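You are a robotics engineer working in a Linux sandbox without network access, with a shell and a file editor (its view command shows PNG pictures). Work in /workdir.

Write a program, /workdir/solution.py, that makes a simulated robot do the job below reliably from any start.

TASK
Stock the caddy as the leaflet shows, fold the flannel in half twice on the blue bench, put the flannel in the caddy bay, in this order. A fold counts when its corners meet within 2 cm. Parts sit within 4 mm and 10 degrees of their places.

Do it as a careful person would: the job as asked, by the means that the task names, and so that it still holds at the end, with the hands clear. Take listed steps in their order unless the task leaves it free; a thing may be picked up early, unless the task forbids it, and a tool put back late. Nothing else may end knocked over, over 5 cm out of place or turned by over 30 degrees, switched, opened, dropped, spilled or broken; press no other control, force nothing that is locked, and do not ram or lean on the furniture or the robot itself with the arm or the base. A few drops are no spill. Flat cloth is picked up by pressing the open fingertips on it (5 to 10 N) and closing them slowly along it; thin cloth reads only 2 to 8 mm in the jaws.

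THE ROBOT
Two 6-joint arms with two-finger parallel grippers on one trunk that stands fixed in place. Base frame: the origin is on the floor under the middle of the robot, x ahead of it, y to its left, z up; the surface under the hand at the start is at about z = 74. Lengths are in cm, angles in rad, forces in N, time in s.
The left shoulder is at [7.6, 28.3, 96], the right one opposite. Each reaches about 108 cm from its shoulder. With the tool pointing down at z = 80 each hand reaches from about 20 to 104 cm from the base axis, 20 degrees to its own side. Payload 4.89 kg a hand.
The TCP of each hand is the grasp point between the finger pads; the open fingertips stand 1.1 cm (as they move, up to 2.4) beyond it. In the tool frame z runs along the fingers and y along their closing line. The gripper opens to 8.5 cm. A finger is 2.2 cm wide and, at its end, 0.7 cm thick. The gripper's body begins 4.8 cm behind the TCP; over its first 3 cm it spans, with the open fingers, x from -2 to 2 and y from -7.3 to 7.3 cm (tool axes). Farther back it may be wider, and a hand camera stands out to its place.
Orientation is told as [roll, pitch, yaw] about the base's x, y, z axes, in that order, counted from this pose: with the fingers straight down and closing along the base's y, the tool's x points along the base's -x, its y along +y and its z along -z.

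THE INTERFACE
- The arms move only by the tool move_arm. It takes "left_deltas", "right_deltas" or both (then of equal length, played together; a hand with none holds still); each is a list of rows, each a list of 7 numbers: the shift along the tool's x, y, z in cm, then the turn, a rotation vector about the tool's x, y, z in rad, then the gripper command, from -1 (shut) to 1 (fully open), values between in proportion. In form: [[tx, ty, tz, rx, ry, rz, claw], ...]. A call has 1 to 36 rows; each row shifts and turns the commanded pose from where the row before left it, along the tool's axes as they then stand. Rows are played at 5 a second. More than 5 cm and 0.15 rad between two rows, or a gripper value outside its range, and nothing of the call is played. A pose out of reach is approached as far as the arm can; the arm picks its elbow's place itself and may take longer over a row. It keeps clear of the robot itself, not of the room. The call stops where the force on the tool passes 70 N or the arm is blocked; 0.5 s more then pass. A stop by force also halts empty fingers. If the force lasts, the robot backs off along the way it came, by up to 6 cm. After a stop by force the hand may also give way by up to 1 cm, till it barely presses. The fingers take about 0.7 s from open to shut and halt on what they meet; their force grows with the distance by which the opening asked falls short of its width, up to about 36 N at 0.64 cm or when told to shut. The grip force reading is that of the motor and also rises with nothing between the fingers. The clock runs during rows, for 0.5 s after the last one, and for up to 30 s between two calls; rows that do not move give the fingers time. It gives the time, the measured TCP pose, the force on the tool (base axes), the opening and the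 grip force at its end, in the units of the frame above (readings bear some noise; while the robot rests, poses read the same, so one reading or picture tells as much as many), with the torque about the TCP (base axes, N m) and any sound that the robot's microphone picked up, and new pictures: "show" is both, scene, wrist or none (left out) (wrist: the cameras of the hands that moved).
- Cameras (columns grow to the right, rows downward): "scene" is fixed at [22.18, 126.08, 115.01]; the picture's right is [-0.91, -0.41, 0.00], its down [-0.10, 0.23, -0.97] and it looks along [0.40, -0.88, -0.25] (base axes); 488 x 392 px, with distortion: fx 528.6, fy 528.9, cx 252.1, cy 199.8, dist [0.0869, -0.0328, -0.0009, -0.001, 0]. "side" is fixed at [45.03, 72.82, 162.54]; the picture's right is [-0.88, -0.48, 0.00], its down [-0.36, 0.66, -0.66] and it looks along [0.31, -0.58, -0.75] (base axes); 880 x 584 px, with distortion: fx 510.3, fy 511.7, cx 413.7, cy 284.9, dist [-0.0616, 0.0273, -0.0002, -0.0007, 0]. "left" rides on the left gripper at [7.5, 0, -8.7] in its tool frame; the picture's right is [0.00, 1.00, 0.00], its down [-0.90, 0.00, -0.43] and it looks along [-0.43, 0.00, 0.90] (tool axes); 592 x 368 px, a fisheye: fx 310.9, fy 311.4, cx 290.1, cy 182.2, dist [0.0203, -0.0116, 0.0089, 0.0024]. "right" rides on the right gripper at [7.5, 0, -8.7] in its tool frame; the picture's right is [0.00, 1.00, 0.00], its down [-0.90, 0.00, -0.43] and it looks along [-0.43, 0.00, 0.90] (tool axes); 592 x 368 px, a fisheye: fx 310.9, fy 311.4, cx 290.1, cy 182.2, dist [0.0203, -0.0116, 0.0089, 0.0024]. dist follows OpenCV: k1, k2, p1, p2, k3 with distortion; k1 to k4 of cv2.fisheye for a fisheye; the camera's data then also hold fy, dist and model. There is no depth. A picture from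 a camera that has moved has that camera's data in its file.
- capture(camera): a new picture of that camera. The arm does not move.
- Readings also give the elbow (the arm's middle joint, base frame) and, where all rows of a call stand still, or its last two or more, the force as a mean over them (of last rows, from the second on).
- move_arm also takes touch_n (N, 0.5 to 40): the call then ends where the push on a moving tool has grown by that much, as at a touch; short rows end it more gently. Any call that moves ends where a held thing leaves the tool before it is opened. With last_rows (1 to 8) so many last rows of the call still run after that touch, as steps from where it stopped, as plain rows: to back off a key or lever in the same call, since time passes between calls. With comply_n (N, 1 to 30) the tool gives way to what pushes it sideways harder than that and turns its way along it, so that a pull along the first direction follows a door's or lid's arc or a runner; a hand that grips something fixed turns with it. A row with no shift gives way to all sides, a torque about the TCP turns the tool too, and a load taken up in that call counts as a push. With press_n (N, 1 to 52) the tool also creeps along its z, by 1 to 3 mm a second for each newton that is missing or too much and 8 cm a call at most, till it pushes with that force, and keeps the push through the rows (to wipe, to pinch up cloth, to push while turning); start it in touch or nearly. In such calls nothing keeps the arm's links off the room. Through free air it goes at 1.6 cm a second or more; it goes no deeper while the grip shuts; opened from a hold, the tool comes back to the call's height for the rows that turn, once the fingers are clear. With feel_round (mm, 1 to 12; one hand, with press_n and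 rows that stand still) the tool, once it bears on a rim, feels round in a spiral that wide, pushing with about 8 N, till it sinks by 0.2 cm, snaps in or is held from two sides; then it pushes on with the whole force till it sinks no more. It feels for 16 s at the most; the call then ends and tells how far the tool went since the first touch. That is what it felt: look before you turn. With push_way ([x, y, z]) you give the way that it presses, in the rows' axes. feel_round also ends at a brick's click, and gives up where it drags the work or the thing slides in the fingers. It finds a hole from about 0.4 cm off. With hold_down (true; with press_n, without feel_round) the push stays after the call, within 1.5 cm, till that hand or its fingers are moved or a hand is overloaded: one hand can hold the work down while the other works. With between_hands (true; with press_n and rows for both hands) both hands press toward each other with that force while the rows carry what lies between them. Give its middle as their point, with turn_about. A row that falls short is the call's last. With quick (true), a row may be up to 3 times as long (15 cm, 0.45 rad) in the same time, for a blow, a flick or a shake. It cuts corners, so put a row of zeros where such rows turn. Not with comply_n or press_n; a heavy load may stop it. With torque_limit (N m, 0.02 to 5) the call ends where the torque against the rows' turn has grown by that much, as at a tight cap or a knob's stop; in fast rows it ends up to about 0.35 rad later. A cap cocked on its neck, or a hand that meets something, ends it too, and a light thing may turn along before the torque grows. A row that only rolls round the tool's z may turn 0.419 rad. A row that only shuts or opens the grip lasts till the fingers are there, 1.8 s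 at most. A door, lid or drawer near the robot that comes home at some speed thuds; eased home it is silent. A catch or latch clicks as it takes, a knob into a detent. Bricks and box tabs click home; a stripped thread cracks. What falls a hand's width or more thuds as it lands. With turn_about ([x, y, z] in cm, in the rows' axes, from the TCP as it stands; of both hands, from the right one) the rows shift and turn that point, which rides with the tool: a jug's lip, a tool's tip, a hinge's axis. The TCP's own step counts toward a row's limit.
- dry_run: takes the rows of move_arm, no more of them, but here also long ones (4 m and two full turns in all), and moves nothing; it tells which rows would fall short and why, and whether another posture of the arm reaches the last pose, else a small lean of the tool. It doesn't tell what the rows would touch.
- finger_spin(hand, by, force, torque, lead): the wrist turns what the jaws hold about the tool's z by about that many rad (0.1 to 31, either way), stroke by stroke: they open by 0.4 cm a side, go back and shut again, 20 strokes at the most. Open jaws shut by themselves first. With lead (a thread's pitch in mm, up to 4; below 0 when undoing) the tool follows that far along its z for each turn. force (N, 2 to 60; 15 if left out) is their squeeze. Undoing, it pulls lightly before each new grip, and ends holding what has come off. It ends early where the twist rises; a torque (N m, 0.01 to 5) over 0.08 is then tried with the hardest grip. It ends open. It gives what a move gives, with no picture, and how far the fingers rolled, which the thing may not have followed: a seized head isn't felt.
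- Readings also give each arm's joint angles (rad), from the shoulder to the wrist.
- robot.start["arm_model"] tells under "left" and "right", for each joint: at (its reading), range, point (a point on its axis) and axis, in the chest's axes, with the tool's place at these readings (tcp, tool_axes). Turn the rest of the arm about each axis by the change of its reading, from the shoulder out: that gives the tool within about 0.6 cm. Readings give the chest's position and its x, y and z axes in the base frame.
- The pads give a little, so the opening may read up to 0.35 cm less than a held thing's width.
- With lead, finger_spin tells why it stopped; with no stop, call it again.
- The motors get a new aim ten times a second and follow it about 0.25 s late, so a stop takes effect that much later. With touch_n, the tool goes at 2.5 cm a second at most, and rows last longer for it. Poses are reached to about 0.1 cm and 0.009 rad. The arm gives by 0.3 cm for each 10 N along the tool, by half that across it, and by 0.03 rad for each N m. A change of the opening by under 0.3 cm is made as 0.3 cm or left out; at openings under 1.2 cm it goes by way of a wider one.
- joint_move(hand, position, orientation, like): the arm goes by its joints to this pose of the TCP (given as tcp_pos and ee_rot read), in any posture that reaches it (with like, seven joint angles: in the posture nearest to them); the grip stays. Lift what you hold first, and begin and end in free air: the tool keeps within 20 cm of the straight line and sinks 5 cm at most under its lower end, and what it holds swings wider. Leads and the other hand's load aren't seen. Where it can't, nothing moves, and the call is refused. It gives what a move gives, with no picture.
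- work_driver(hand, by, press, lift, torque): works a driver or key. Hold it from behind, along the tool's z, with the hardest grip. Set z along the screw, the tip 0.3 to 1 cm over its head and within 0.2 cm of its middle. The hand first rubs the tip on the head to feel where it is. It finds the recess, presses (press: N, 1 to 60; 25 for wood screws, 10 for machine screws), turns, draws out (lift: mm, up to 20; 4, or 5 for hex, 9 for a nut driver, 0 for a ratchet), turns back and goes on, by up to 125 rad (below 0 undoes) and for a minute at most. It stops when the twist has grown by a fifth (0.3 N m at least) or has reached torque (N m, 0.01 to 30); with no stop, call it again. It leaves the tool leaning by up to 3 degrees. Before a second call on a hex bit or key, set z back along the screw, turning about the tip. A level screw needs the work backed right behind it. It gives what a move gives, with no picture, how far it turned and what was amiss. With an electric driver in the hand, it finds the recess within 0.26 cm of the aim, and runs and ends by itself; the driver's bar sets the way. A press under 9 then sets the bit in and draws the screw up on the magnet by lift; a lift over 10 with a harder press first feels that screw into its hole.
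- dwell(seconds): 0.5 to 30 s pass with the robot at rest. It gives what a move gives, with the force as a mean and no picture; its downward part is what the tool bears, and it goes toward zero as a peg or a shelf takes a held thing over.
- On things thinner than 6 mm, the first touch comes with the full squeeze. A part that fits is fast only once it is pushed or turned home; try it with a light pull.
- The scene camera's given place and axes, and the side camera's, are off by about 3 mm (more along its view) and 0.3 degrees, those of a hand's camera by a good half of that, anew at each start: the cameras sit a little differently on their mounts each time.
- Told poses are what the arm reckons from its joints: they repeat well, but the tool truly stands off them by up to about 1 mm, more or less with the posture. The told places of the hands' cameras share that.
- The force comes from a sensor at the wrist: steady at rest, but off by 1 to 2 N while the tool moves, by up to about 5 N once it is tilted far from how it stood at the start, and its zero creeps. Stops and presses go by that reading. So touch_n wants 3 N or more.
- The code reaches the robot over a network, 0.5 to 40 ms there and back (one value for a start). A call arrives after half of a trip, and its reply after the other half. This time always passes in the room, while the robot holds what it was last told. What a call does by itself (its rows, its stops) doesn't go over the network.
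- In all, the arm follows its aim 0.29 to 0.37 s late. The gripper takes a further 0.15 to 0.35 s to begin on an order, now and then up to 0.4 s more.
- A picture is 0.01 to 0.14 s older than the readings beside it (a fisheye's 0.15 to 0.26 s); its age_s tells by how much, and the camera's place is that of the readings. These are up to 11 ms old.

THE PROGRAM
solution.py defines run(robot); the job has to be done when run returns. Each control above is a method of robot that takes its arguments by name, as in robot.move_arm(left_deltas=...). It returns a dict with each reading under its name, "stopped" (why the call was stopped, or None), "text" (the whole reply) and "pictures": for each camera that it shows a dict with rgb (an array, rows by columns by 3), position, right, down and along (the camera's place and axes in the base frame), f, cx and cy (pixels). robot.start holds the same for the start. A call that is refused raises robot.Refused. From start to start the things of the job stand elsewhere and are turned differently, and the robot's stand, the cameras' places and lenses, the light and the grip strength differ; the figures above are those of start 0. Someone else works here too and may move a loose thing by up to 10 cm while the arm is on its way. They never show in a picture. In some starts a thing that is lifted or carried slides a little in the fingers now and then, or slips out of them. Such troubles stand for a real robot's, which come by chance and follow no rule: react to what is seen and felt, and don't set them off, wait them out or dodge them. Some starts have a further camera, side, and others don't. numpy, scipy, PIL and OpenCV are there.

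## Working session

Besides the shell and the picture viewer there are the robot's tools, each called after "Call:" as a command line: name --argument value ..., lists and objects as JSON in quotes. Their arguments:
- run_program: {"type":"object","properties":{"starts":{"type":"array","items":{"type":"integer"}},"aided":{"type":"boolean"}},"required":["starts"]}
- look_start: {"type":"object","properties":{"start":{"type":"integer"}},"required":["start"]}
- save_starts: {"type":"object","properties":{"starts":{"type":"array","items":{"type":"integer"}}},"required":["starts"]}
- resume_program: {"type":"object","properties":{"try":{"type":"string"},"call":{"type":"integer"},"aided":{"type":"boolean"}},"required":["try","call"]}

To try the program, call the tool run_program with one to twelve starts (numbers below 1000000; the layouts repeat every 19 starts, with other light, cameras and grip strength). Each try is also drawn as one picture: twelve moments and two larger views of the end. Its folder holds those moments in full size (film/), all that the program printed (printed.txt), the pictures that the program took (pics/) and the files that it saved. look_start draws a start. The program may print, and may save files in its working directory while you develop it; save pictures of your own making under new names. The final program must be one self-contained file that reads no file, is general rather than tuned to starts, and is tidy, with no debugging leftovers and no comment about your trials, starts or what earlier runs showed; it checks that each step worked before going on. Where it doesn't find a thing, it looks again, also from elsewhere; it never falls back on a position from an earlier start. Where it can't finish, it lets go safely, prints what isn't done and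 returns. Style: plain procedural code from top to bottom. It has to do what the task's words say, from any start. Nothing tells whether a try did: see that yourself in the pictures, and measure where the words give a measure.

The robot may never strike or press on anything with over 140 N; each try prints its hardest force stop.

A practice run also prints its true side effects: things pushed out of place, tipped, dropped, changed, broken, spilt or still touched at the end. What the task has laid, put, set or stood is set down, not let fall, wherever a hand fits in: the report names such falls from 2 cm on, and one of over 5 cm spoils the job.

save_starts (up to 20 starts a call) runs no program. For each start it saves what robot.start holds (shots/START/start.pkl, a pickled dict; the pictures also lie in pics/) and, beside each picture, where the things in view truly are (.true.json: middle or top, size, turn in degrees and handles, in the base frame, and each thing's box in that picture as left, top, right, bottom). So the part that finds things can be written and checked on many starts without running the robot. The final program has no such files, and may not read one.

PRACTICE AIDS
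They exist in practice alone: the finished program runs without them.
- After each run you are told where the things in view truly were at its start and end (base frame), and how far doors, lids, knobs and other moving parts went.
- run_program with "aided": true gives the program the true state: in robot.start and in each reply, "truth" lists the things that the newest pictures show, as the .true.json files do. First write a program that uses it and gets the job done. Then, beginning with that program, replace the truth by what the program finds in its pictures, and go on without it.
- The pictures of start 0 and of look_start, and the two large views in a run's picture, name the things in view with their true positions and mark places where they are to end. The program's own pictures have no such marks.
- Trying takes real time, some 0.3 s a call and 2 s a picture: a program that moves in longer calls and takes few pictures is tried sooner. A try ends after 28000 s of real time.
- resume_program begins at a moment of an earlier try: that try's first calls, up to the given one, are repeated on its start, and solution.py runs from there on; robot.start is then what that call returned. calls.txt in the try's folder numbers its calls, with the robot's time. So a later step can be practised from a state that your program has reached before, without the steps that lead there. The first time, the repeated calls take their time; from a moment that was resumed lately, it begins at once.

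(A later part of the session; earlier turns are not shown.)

```bash
cd /workdir && wc -l src/*.py && cat b.sh dev/m4.py build.py
```

```text
   403 src/a_core.py
   108 src/b_caddy.py
   156 src/c_parts.py
   408 src/d_stock.py
   206 src/e_flannel.py
   249 src/f_handle.py
   150 src/g_spread.py
   443 src/h_fold.py
    96 src/i_main.py
  2219 total
#!/bin/bash
cd /workdir; cat "$@" > dev/_x.py; python3 build.py dev/_x.py
import traceback
real_run = run
def run(robot):
    state["rounds"] = 20
    try:
        real_run(robot)
    except Exception:
        log("CRASH", traceback.format_exc())
import sys,glob
def build(extra=None,final=False):
    t=''.join(open(f).read() for f in sorted(glob.glob('/workdir/src/*.py')))
    if extra: t+='\n\n'+open(extra).read()
    if final: t=''.join(l for l in t.splitlines(True) if '#DEV' not in l)
    return t
if __name__=='__main__':
    a=sys.argv[1] if len(sys.argv)>1 else None
    t=build(None if a in(None,'final') else a,a=='final'); compile(t,'solution.py','exec'); open('/workdir/solution.py','w').write(t)
```

```bash
cd /workdir && cat src/a_core.py src/i_main.py
```

```text
"""Stock the shoe-shine caddy, spread and fold the flannel, and lay it in the caddy's bay.

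Lengths are in cm, angles in rad, all in the base frame. Everything is found with the hand cameras.
"""
import itertools
import math
import time, pickle  #DEV

import cv2
import numpy as np
from scipy import ndimage
from scipy.optimize import least_squares
from scipy.spatial.transform import Rotation

BENCH_Z = 74.0
AHEAD = np.array([1.0, 0.0])
LEFT = np.array([0.0, 1.0])
UP = np.array([0.0, 0.0, 1.0])
DOWN = np.diag([-1.0, 1.0, -1.0])
HANDS = ("left", "right")
OTHER = {"left": "right", "right": "left"}
SIDE = {"left": 1.0, "right": -1.0}
CAMERA_AT = np.array([7.5, 0.0, -8.7])
OPEN = 8.5

state = {}
np.set_printoptions(precision=2, suppress=True, linewidth=200)  #DEV
def log(*a):  #DEV
    if 'logf' in state: print(f"[{state['reply']['time']:.0f}|{state['calls']}|{time.time()-state['t0']:.0f}]", *a, file=state['logf'], flush=True)  #DEV
def ft(tag, snap=False):  #DEV
    if snap:  #DEV
        r = state["robot"].capture(camera="scene"); state["calls"] += 1  #DEV
        if r.get("truth"): state["T"].update({t["name"]: t for t in r["truth"]})  #DEV
    f = state["T"].get("flannel")  #DEV
    if f and "own_corners" in f: c = np.array(f["own_corners"]); log("FT", tag, c.tolist(), "open", f["lies_open"], "top", f["top_z"], "sides", np.linalg.norm(c - np.roll(c, 1, 0), axis=1).round(1), np.linalg.norm(c[:2] - c[2:], axis=1).round(1)); return c  #DEV


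def rel(tag, hands):  #DEV
    c = ft(tag, True)  #DEV
    if c is not None: [log("REL", tag, h, tip_of(h), opening(h)) for h in hands]  #DEV
def keep(tag):  #DEV
    pickle.dump({k: v for k, v in state.items() if k not in ("robot", "logf", "reply", "pose", "t0")}, open(f"s{state['calls']:04d}.pkl", "wb")); log("KEEP", tag, state["calls"])  #DEV
def restore(robot, path):  #DEV
    begin(robot); state.update(pickle.load(open("/workdir/runs/" + path, "rb"))); note(robot.start); state["calls"] -= 1  #DEV
class Trouble(Exception):
    """A step did not work out."""


# ---------------------------------------------------------------- geometry

def unit(v):
    return np.asarray(v, float) / (np.linalg.norm(v) + 1e-12)


def heading(angle):
    return np.array([math.cos(angle), math.sin(angle)])


def bearing(v):
    return math.atan2(v[1], v[0])


def across(v):
    return np.array([-v[1], v[0]])


def frame(angle):
    """Rows for the way of this angle and the way to its left."""
    return np.array([heading(angle), across(heading(angle))])


def wrap(angle, period=2 * math.pi):
    return (angle + period / 2) % period - period / 2


def at_height(xy, z):
    return np.array([xy[0], xy[1], z], float)


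def spin(rotvec):
    return cv2.Rodrigues(np.asarray(rotvec, float))[0]


def angle_between(a, b):
    return Rotation.from_matrix(a.T @ b).magnitude()


def tool_axes(yaw=0.0, lean=(0.0, 0.0)):
    """Fingers down, turned by yaw, then their tips swung toward `lean` by its length."""
    return spin([lean[1], -lean[0], 0.0]) @ spin(yaw * UP) @ DOWN


def yaw_and_lean(axes):
    lean = unit(axes[:2, 2]) * math.acos(np.clip(-axes[2, 2], -1, 1))
    return bearing((spin([-lean[1], lean[0], 0.0]) @ axes @ DOWN)[:, 0]), lean


def tip_length(width):
    """How far the fingertips stand beyond the TCP at this opening."""
    return math.sqrt(5.73 ** 2 - (width / 2 - 0.54) ** 2) - 3.27


def shoulder(hand):
    return np.array([6.0, 42.0 * SIDE[hand], 96.0])


def arm_plane(hand, position, axes):
    """The wrist's place as seen from the shoulder, and the bearing of the upright plane in which the arm swings."""
    wrist = position - 24.2 * axes[:, 2] - shoulder(hand)
    return wrist, bearing(wrist) + SIDE[hand] * math.asin(13.4 / max(np.hypot(*wrist[:2]), 30.0))


def spare_reach(hand, position, axes):
    """Length left in the arm at this pose; negative where the pose cannot be taken."""
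    wrist, plane = arm_plane(hand, position, axes)
    normal = at_height(across(heading(plane)), 0)
    link = np.cross(axes[:, 2], normal)
    if np.hypot(*wrist[:2]) < 30 or np.linalg.norm(link) < 0.35 or abs(yaw_and_lean(axes)[0] - plane) > 2.8:
        return -1.0
    return 81.7 - np.linalg.norm(wrist - (wrist @ normal) * normal - 10.0 * unit(link))


def arm_balls(hand, position, axes):
    """Rows of (x, y, z, radius) that cover the end of the forearm, the wrist, the gripper and, in the last six, the fingers."""
    wrist, plane = arm_plane(hand, position, axes)
    normal = at_height(across(heading(plane)), 0)
    link = unit(np.cross(axes[:, 2], normal))
    knee = wrist - 10.0 * link
    forearm = knee + SIDE[hand] * 13.4 * normal
    rods = [(wrist, knee - 4.0 * link, 4.5), (knee, forearm, 5.0), (forearm, 0.7 * forearm + 5.0 * UP, 4.5)]
    rods = [(start + shoulder(hand), end + shoulder(hand), radius) for start, end, radius in rods]
    rods += [(position + axes @ start, position + axes @ end, radius) for start, end, radius in (
        ((0, -5.0, -4.5), (0, 5.0, -4.5), 2.3), ((0, 0, -8), (0, 0, -28), 4.2), ((4, 0, -12), CAMERA_AT, 2.5),
        ((-4.5, 0, -10.5), (-4.5, 0, -13), 2.2), ((0, -2.5, 0), (0, 2.5, 0), 2.0))]
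    return np.vstack([np.c_[np.linspace(start, end, 6), np.full(6, radius)] for start, end, radius in rods])


def gap_between(first, second):
    """The least distance between two sets of balls."""
    return (np.linalg.norm(first[:, None, :3] - second[:, :3], axis=-1) - first[:, None, 3] - second[:, 3]).min()


def outward(hand, xy):
    return unit(np.asarray(xy)[:2] - shoulder(hand)[:2])


# ---------------------------------------------------------------- moving the arms

def note(reply):
    state["reply"] = reply
    state["calls"] += 1  #DEV
    if reply.get("truth"): state["T"].update({t["name"]: t for t in reply["truth"]})  #DEV
    for hand in HANDS:
        axes = Rotation.from_euler("xyz", reply[hand + "_ee_rot"]).as_matrix() @ DOWN
        state["pose"][hand] = (np.array(reply[hand + "_tcp_pos"], float), axes)
    return reply


def begin(robot):
    state.update(robot=robot, pose={}, mount={hand: np.zeros(6) for hand in HANDS})
    state.update(calls=-1, T={}, t0=time.time(), logf=open("log.txt", "w"), shots=0)  #DEV
    note(robot.start)
    state["asked"] = {hand: min(opening(hand), OPEN) for hand in HANDS}


def place_of(hand):
    return state["pose"][hand][0]


def axes_of(hand):
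    return state["pose"][hand][1]


def yaw_of(hand):
    return yaw_and_lean(axes_of(hand))[0]


def opening(hand):
    return state["reply"][hand + "_width"]


def play(tracks, **options):
    """Plays lists of (position, axes, opening), one entry a row. Tells whether nothing stopped them."""
    count = max(len(track) for track in tracks.values())
    tracks = {hand: track + track[-1:] * (count - len(track)) for hand, track in tracks.items()}
    before = dict(state["pose"])
    for first in range(0, count, 36):
        deltas = {}
        for hand, track in tracks.items():
            rows = []
            for position, axes, width in track[first:first + 36]:
                last_position, last_axes = before[hand]
                turn = Rotation.from_matrix(last_axes.T @ axes).as_rotvec()
                row = [*last_axes.T @ (position - last_position), *turn, np.clip(2 * width / OPEN - 1, -1, 1)]
                rows.append([float(value) for value in row])
                before[hand] = (position, axes)
                state["asked"][hand] = width
            deltas[hand + "_deltas"] = rows
        reply = note(state["robot"].move_arm(**deltas, show="none", **options))
        for h in tracks: log("   mv", h, place_of(h), "err", place_of(h) - before[h][0], f"{angle_between(axes_of(h), before[h][1]):.3f}", "ypl", np.r_[yaw_and_lean(axes_of(h))], "F", reply[h + "_contact_force"], "M", np.round(100 * axes_of(h).T @ reply[h + "_moment"], 1), "w", opening(h), reply[h + "_grip_force"], (reply["stopped"] or "")[:110], options or "", [v for k, v in reply.items() if "sound" in k or "heard" in k] or "")  #DEV
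        if not reply["stopped"] and max(np.linalg.norm(place_of(hand) - before[hand][0]) for hand in tracks) > 1.5: log("TEXT", reply["text"][:600].replace("\n", " "))  #DEV
        if reply["stopped"] or max(np.linalg.norm(place_of(hand) - before[hand][0]) for hand in tracks) > 2.0:
            return False
    return True


def travel(ways, step=4.0, rest=0, **options):
    """Takes the hands together through lists of (position, axes, opening); None keeps a value."""
    now = {hand: (*state["pose"][hand], state["asked"][hand]) for hand in ways}
    tracks = {hand: [] for hand in ways}
    for index in range(max(len(way) for way in ways.values())):
        goals, count = {}, 1
        for hand, way in ways.items():
            wish = (*way[min(index, len(way) - 1)], None, None, None)
            goals[hand] = [old if new is None else new for old, new in zip(now[hand], wish)]
            turn = np.r_[yaw_and_lean(goals[hand][1])] - np.r_[yaw_and_lean(now[hand][1])]
            count = max(count, math.ceil(np.linalg.norm(goals[hand][0] - now[hand][0]) / step),
                        math.ceil((abs(turn[0]) + np.linalg.norm(turn[1:])) / 0.14))
        for hand in ways:
            start, end = (np.r_[(pose[0], *yaw_and_lean(pose[1]))] for pose in (now[hand], goals[hand]))
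            for mix in np.linspace(start, end, count + 1)[1:]:
                tracks[hand].append((mix[:3], tool_axes(mix[3], mix[4:]), goals[hand][2]))
        now = goals
    return play({hand: track + track[-1:] * rest for hand, track in tracks.items()}, **options)


def move(hand, position=None, axes=None, width=None, **options):
    return travel({hand: [(position, axes, width)]}, **options)


def settle(hand, position, axes):
    """Trims away what is left of the pose error."""
    for _ in range(4):
        tip_error = place_of(hand) - position + 5 * (axes_of(hand) - axes)[:, 2]
        if np.linalg.norm(tip_error) < 0.04 and angle_between(axes_of(hand), axes) < 0.006:
            break
        move(hand, position, axes, rest=1)


def route(hand, position, axes, height, width=None):
    """Way points that go up to `height`, across and down again."""
    start = place_of(hand)
    way = [(at_height(start, height),)] if start[2] < height - 0.5 else []
    way.append((at_height(position, max(height, position[2])), axes, width))
    return way + ([(position,)] if position[2] < height else [])


def park(*hands):
    rests = {hand: np.array([46.0, 50.0 * SIDE[hand], 104.0]) for hand in hands}
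    ways = {hand: route(hand, rest, tool_axes(), BENCH_Z + 14) for hand, rest in rests.items() if np.linalg.norm(place_of(hand) - rest) > 1}
    if ways:
        travel(ways, step=4.8)


# ---------------------------------------------------------------- pictures

def mounted(view, mount):
    """The camera's place and axes, corrected for how it sits on the hand."""
    position, axes = view["told"]
    return {**view, "position": position + axes @ mount[:3], "axes": axes @ spin(mount[3:])}


def project(view, points):
    local = (np.asarray(points, float) - view["position"]) @ view["axes"]
    radius = np.hypot(local[..., 0], local[..., 1]) + 1e-9
    angle = np.arctan2(radius, local[..., 2])
    bent = angle * np.polyval([*view["dist"][::-1], 1.0], angle ** 2)
    return view["centre"] + view["focal"] * local[..., :2] * (bent / radius)[..., None]


def rays(view, pixels):
    flat = (np.asarray(pixels, float) - view["centre"]) / view["focal"]
    bent = np.linalg.norm(flat, axis=-1) + 1e-9
    angle = bent
    for _ in range(5):
        angle = bent / np.polyval([*view["dist"][::-1], 1.0], angle ** 2)
    local = np.concatenate([flat * (np.sin(angle) / bent)[..., None], np.cos(angle)[..., None]], -1)
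    return local @ view["axes"].T


def on_level(view, pixels, z):
    ray = rays(view, pixels)
    return view["position"] + ray * ((z - view["position"][2]) / np.minimum(ray[..., 2], -1e-3))[..., None]


def sample(image, pixels, outside=0.0):
    return ndimage.map_coordinates(np.asarray(image, np.float32), [pixels[..., 1], pixels[..., 0]], order=1, cval=outside)


def box_points(xs, ys, zs):
    return np.array([[x, y, z] for x in xs for y in ys for z in zs], float)


def hull_mask(view, clouds, margin=0):
    mask = np.zeros(view["rgb"].shape[:2], np.uint8)
    for cloud in clouds:
        cv2.fillConvexPoly(mask, cv2.convexHull(np.round(project(view, cloud)).astype(np.int32)), 1)
    return cv2.dilate(mask, disc(margin)) > 0


def disc(radius):
    return cv2.getStructuringElement(cv2.MORPH_ELLIPSE, (2 * int(radius) + 1,) * 2)


def finger_clouds(position, axes, width):
    """Convex point sets that cover the fingers and their links."""
    half, tip, clouds = width / 2, tip_length(width), []
    for side in (-1, 1):
        end = box_points((-1.1, 1.1), (side * half, side * (half + 0.75)), (tip,))
        root = box_points((-1.1, 1.1), (side * half, side * (half + 1.3)), (tip - 3.8,))
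        knuckle = box_points((-1.9, 1.9), (side * (half + 0.1), side * (half + 3.3)), (tip - 3.9,))
        base = box_points((-2.0, 2.0), (side * 0.5, side * 7.0), (-4.8, -7.0))
        clouds += [np.vstack([end, root]), np.vstack([knuckle, base])]
    return [position + cloud @ axes.T for cloud in clouds]


def make_view(picture, hand, pose, width):
    """A picture with its camera, and with its colours taken relative to the bench's blue."""
    axes = np.array([picture["right"], picture["down"], picture["along"]], float).T
    view = mounted({"rgb": np.asarray(picture["rgb"]), "told": (np.array(picture["position"], float), axes),
                    "centre": np.array([picture["cx"], picture["cy"]]), "dist": list(picture["dist"]),
                    "focal": np.array([picture["f"], picture["fy"]]), "pose": pose}, state["mount"][hand])
    colour = cv2.GaussianBlur(view["rgb"].astype(np.float32), (0, 0), 0.8) + 1
    blue = (colour[..., 2] > 1.3 * colour[..., 0]) & (colour[..., 2] > 1.1 * colour[..., 1]) & (colour[..., 2] > 40)
    if blue.mean() > 0.04 or ("blue", hand) not in state:
        state["blue", hand] = np.median(colour[blue], 0) if blue.any() else np.array([70.0, 87.0, 107.0])
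    colour /= state["blue", hand]
    logs = np.log(colour)
    view.update(colour=colour, red=logs[..., 0] - logs[..., 1], blue=logs[..., 2] - logs[..., 1], light=logs[..., 1])
    view["seen"] = ~hull_mask(view, finger_clouds(*pose, width), 7)
    view["bench"] = (np.abs(view["red"] - view["blue"]) < 0.2) & (np.abs(view["blue"]) < 0.14) & view["seen"]
    return view


def look(hand):
    reply = state["robot"].capture(camera=hand)
    picture = reply["pictures"][hand]
    state["calls"] += 1; state["shots"] += 1  #DEV
    if reply.get("truth"): state["T"].update({t["name"]: t for t in reply["truth"]})  #DEV
    pickle.dump((picture, hand, state["pose"][hand], opening(hand), state["mount"][hand], reply.get("truth")), open(f"v{state['calls']:04d}.pkl", "wb"))  #DEV
    log("   look", hand)  #DEV
    return make_view(picture, hand, state["pose"][hand], opening(hand))


def camera_pose(camera, yaw=0.0, lean=(0.0, 0.0)):
    axes = tool_axes(yaw, lean)
    return np.asarray(camera, float) - axes @ CAMERA_AT, axes


# ---------------------------------------------------------------- maps of the bench

CELL = 0.25
MAP_ORIGIN = np.array([40.0, -80.0])
MAP_XY = MAP_ORIGIN + CELL * np.stack(np.mgrid[:380, :640], -1)


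def to_map(view, image, z=BENCH_Z):
    points = np.concatenate([MAP_XY, np.full(MAP_XY.shape[:2] + (1,), z)], -1)
    return sample(image, project(view, points))


def map_value(grid, xy, outside=0.0):
    return sample(grid, ((np.asarray(xy)[..., :2] - MAP_ORIGIN) / CELL)[..., ::-1], outside)


def largest(mask):
    labels, count = ndimage.label(mask)
    return labels == 1 + np.argmax(np.bincount(labels.ravel())[1:]) if count else np.zeros_like(mask, bool)


def filled_hull(mask):
    hull = np.zeros(mask.shape, np.uint8)
    if mask.any():
        cv2.fillConvexPoly(hull, cv2.convexHull(np.argwhere(mask)[:, ::-1].astype(np.int32)), 1)
    return hull > 0


def bare_bench(views):
    """Map of where some picture shows the bare blue top."""
    bare = np.any([to_map(view, view["bench"]) > 0.5 for view in views], 0).astype(np.uint8)
    return cv2.morphologyEx(cv2.morphologyEx(bare, cv2.MORPH_CLOSE, disc(1)), cv2.MORPH_OPEN, disc(2)) > 0


def depth_inside(mask):
    return ndimage.distance_transform_edt(mask) * CELL


def note_things(free):
    """Keeps maps of how far each place is from what takes up the bench's top, and from its edge."""
    taken = cv2.morphologyEx((state["top"] & ~free).astype(np.uint8), cv2.MORPH_OPEN, disc(5)) > 0
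    taken |= caddy_map(0.0) | block_map()
    state["room"] = depth_inside(~taken) - depth_inside(taken)
    state["inside"] = depth_inside(state["top"]) - depth_inside(~state["top"])


def overlap(balls, height):
    """How deep these balls reach into the bench, or into things of this height on it."""
    low = balls[:, 2] - balls[:, 3] - BENCH_Z
    things = np.minimum(balls[:, 3] - map_value(state["room"], balls, 9.0), height - low)
    bench = np.minimum(balls[:, 3] + map_value(state["inside"], balls, -9.0), -low)
    return max(things.max(), bench.max(), 0.0)




# ---------------------------------------------------------------- the job

def overhangs(box):
    return all(OVERHANG - 0.9 < overhang(corner_of(box, signs)) < OVERHANG + 0.8 for signs in CORNERS[:2])


def fold_step(points, box, job):
    """Does the next step with a flannel that lies flat or neatly folded. Tells whether there was one."""
    if job["rough"] is None:
        job["rough"] = [(way, corner_toward(points, box, way)[2]) for way in CORNERS @ frame(box[2])]
        job["rough"] = [(way, blunt) for way, blunt in job["rough"] if blunt > ROUGH]
        if any(blunt > 3.0 for _, blunt in job["rough"]):
            return False
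    if job["rough"]:
        job["rough"] = iron_corners(points, box, job["rough"])
        return True
    if job["ways"] is None:
        job["ways"], job["blunts"] = plan_folds(points, box)
        if job["blunts"][0] > TUCKED + 0.3 * job["attempt"]:
            job["stale"] = 9
            return False
    ways, folds = np.array([heading(facing(box, way)[2]) for way in job["ways"]]), job["folds"]
    if folds == 2:
        box = facing(box, ways.sum(0) @ frame(-0.75 * math.pi))
        if abs(box[2] - state["front"][1] - math.pi / 4) < 0.3 and abs(overhang(corner_of(box, CORNERS[0])) - CORNER_OVERHANG) < 0.8:
            job["fallen"] = True
            put_in_bay(points, box)
            centre_in_bay()
            job["folds"] = 3
            return True
        turn = berth_corner(box)
    elif overhangs(facing(box, ways[folds])):
        flip(points, facing(box, ways[folds]), [hand for hand in HANDS if folds == 0 or SIDE[hand] * ways[0] @ LEFT > 0])
        turned_up = [(ways[0] + ways[1], 1), (ways[0] - ways[1], 2)] if folds == 0 else [(ways[0] + ways[1], 3)]
        job.update(folds=folds + 1, rough=[(way, job["blunts"][layer]) for way, layer in turned_up if job["blunts"][layer] > ROUGH])
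        return True
    else:
        turn = berth_side(facing(box, ways[folds]), folds)
    job["ways"] = ways @ frame(turn or 0.0)
    return turn is not None


def fold_and_stow():
    """Looks at the flannel, does the next step that its state calls for, and so on until it lies folded in the bay."""
    job = {"folds": 0, "ways": None, "rough": None, "fallen": False, "widest": 0.0, "stale": 0, "attempt": 0}
    job.update(state.get("job", {}))  #DEV
    mishaps = 0
    for _ in range(state.get("rounds", 60)):
        try:
            if job["fallen"]:
                fetch_back()
            job["fallen"] = True
            points, real = overview()
            job["fallen"] = False
            state["job"] = job; keep("round")  #DEV
            share = cv2.contourArea(points.astype(np.float32)) / (SHORT_SIDE * LONG_SIDE)
            log("ROUND", _, "folds", job["folds"], "share", round(share, 2), "stale", job["stale"])  #DEV
            box = neat_box(points, job["folds"], 1.3)
            if box is None or not fold_step(points, box, job):
                stale = 0 if share > job["widest"] + 0.06 and job["stale"] < 9 else job["stale"] + 1
                afresh = job["folds"] > 0 or share < 0.35 or stale > 1
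                job.update(widest=0.0 if afresh else max(job["widest"], share), stale=0 if afresh else stale,
                           attempt=job["attempt"] + (job["ways"] is not None), folds=0, ways=None, rough=None)
                spread(points, real, afresh)
            if job["folds"] == 3:
                return
        except Trouble as trouble:
            log("TROUBLE", trouble); ft("trouble", True)  #DEV
            lower_flannel()
            mishaps += 1
            if mishaps > 20:
                raise
    raise Trouble("the flannel is not folded")


def run(robot):
    begin(robot)
    undone = ["stock the caddy", "fold the flannel and put it in the bay"]
    try:
        stock_caddy()
        undone.pop(0)
        home = state["block"]
        undone.append("put the daubers' block back")
        clear_block()
        find_flannel()
        find_front()
        fold_and_stow()
        undone.pop(0)
        shift_block(home["middle"][:2], home["yaw"])
    except (Trouble, robot.Refused) as trouble:
        print(f"Stopped: {trouble}. Not done: {'; '.join(undone)}.")
        log("GAVEUP", trouble)  #DEV
    park(*HANDS)
    ft("END", True)  #DEV
```

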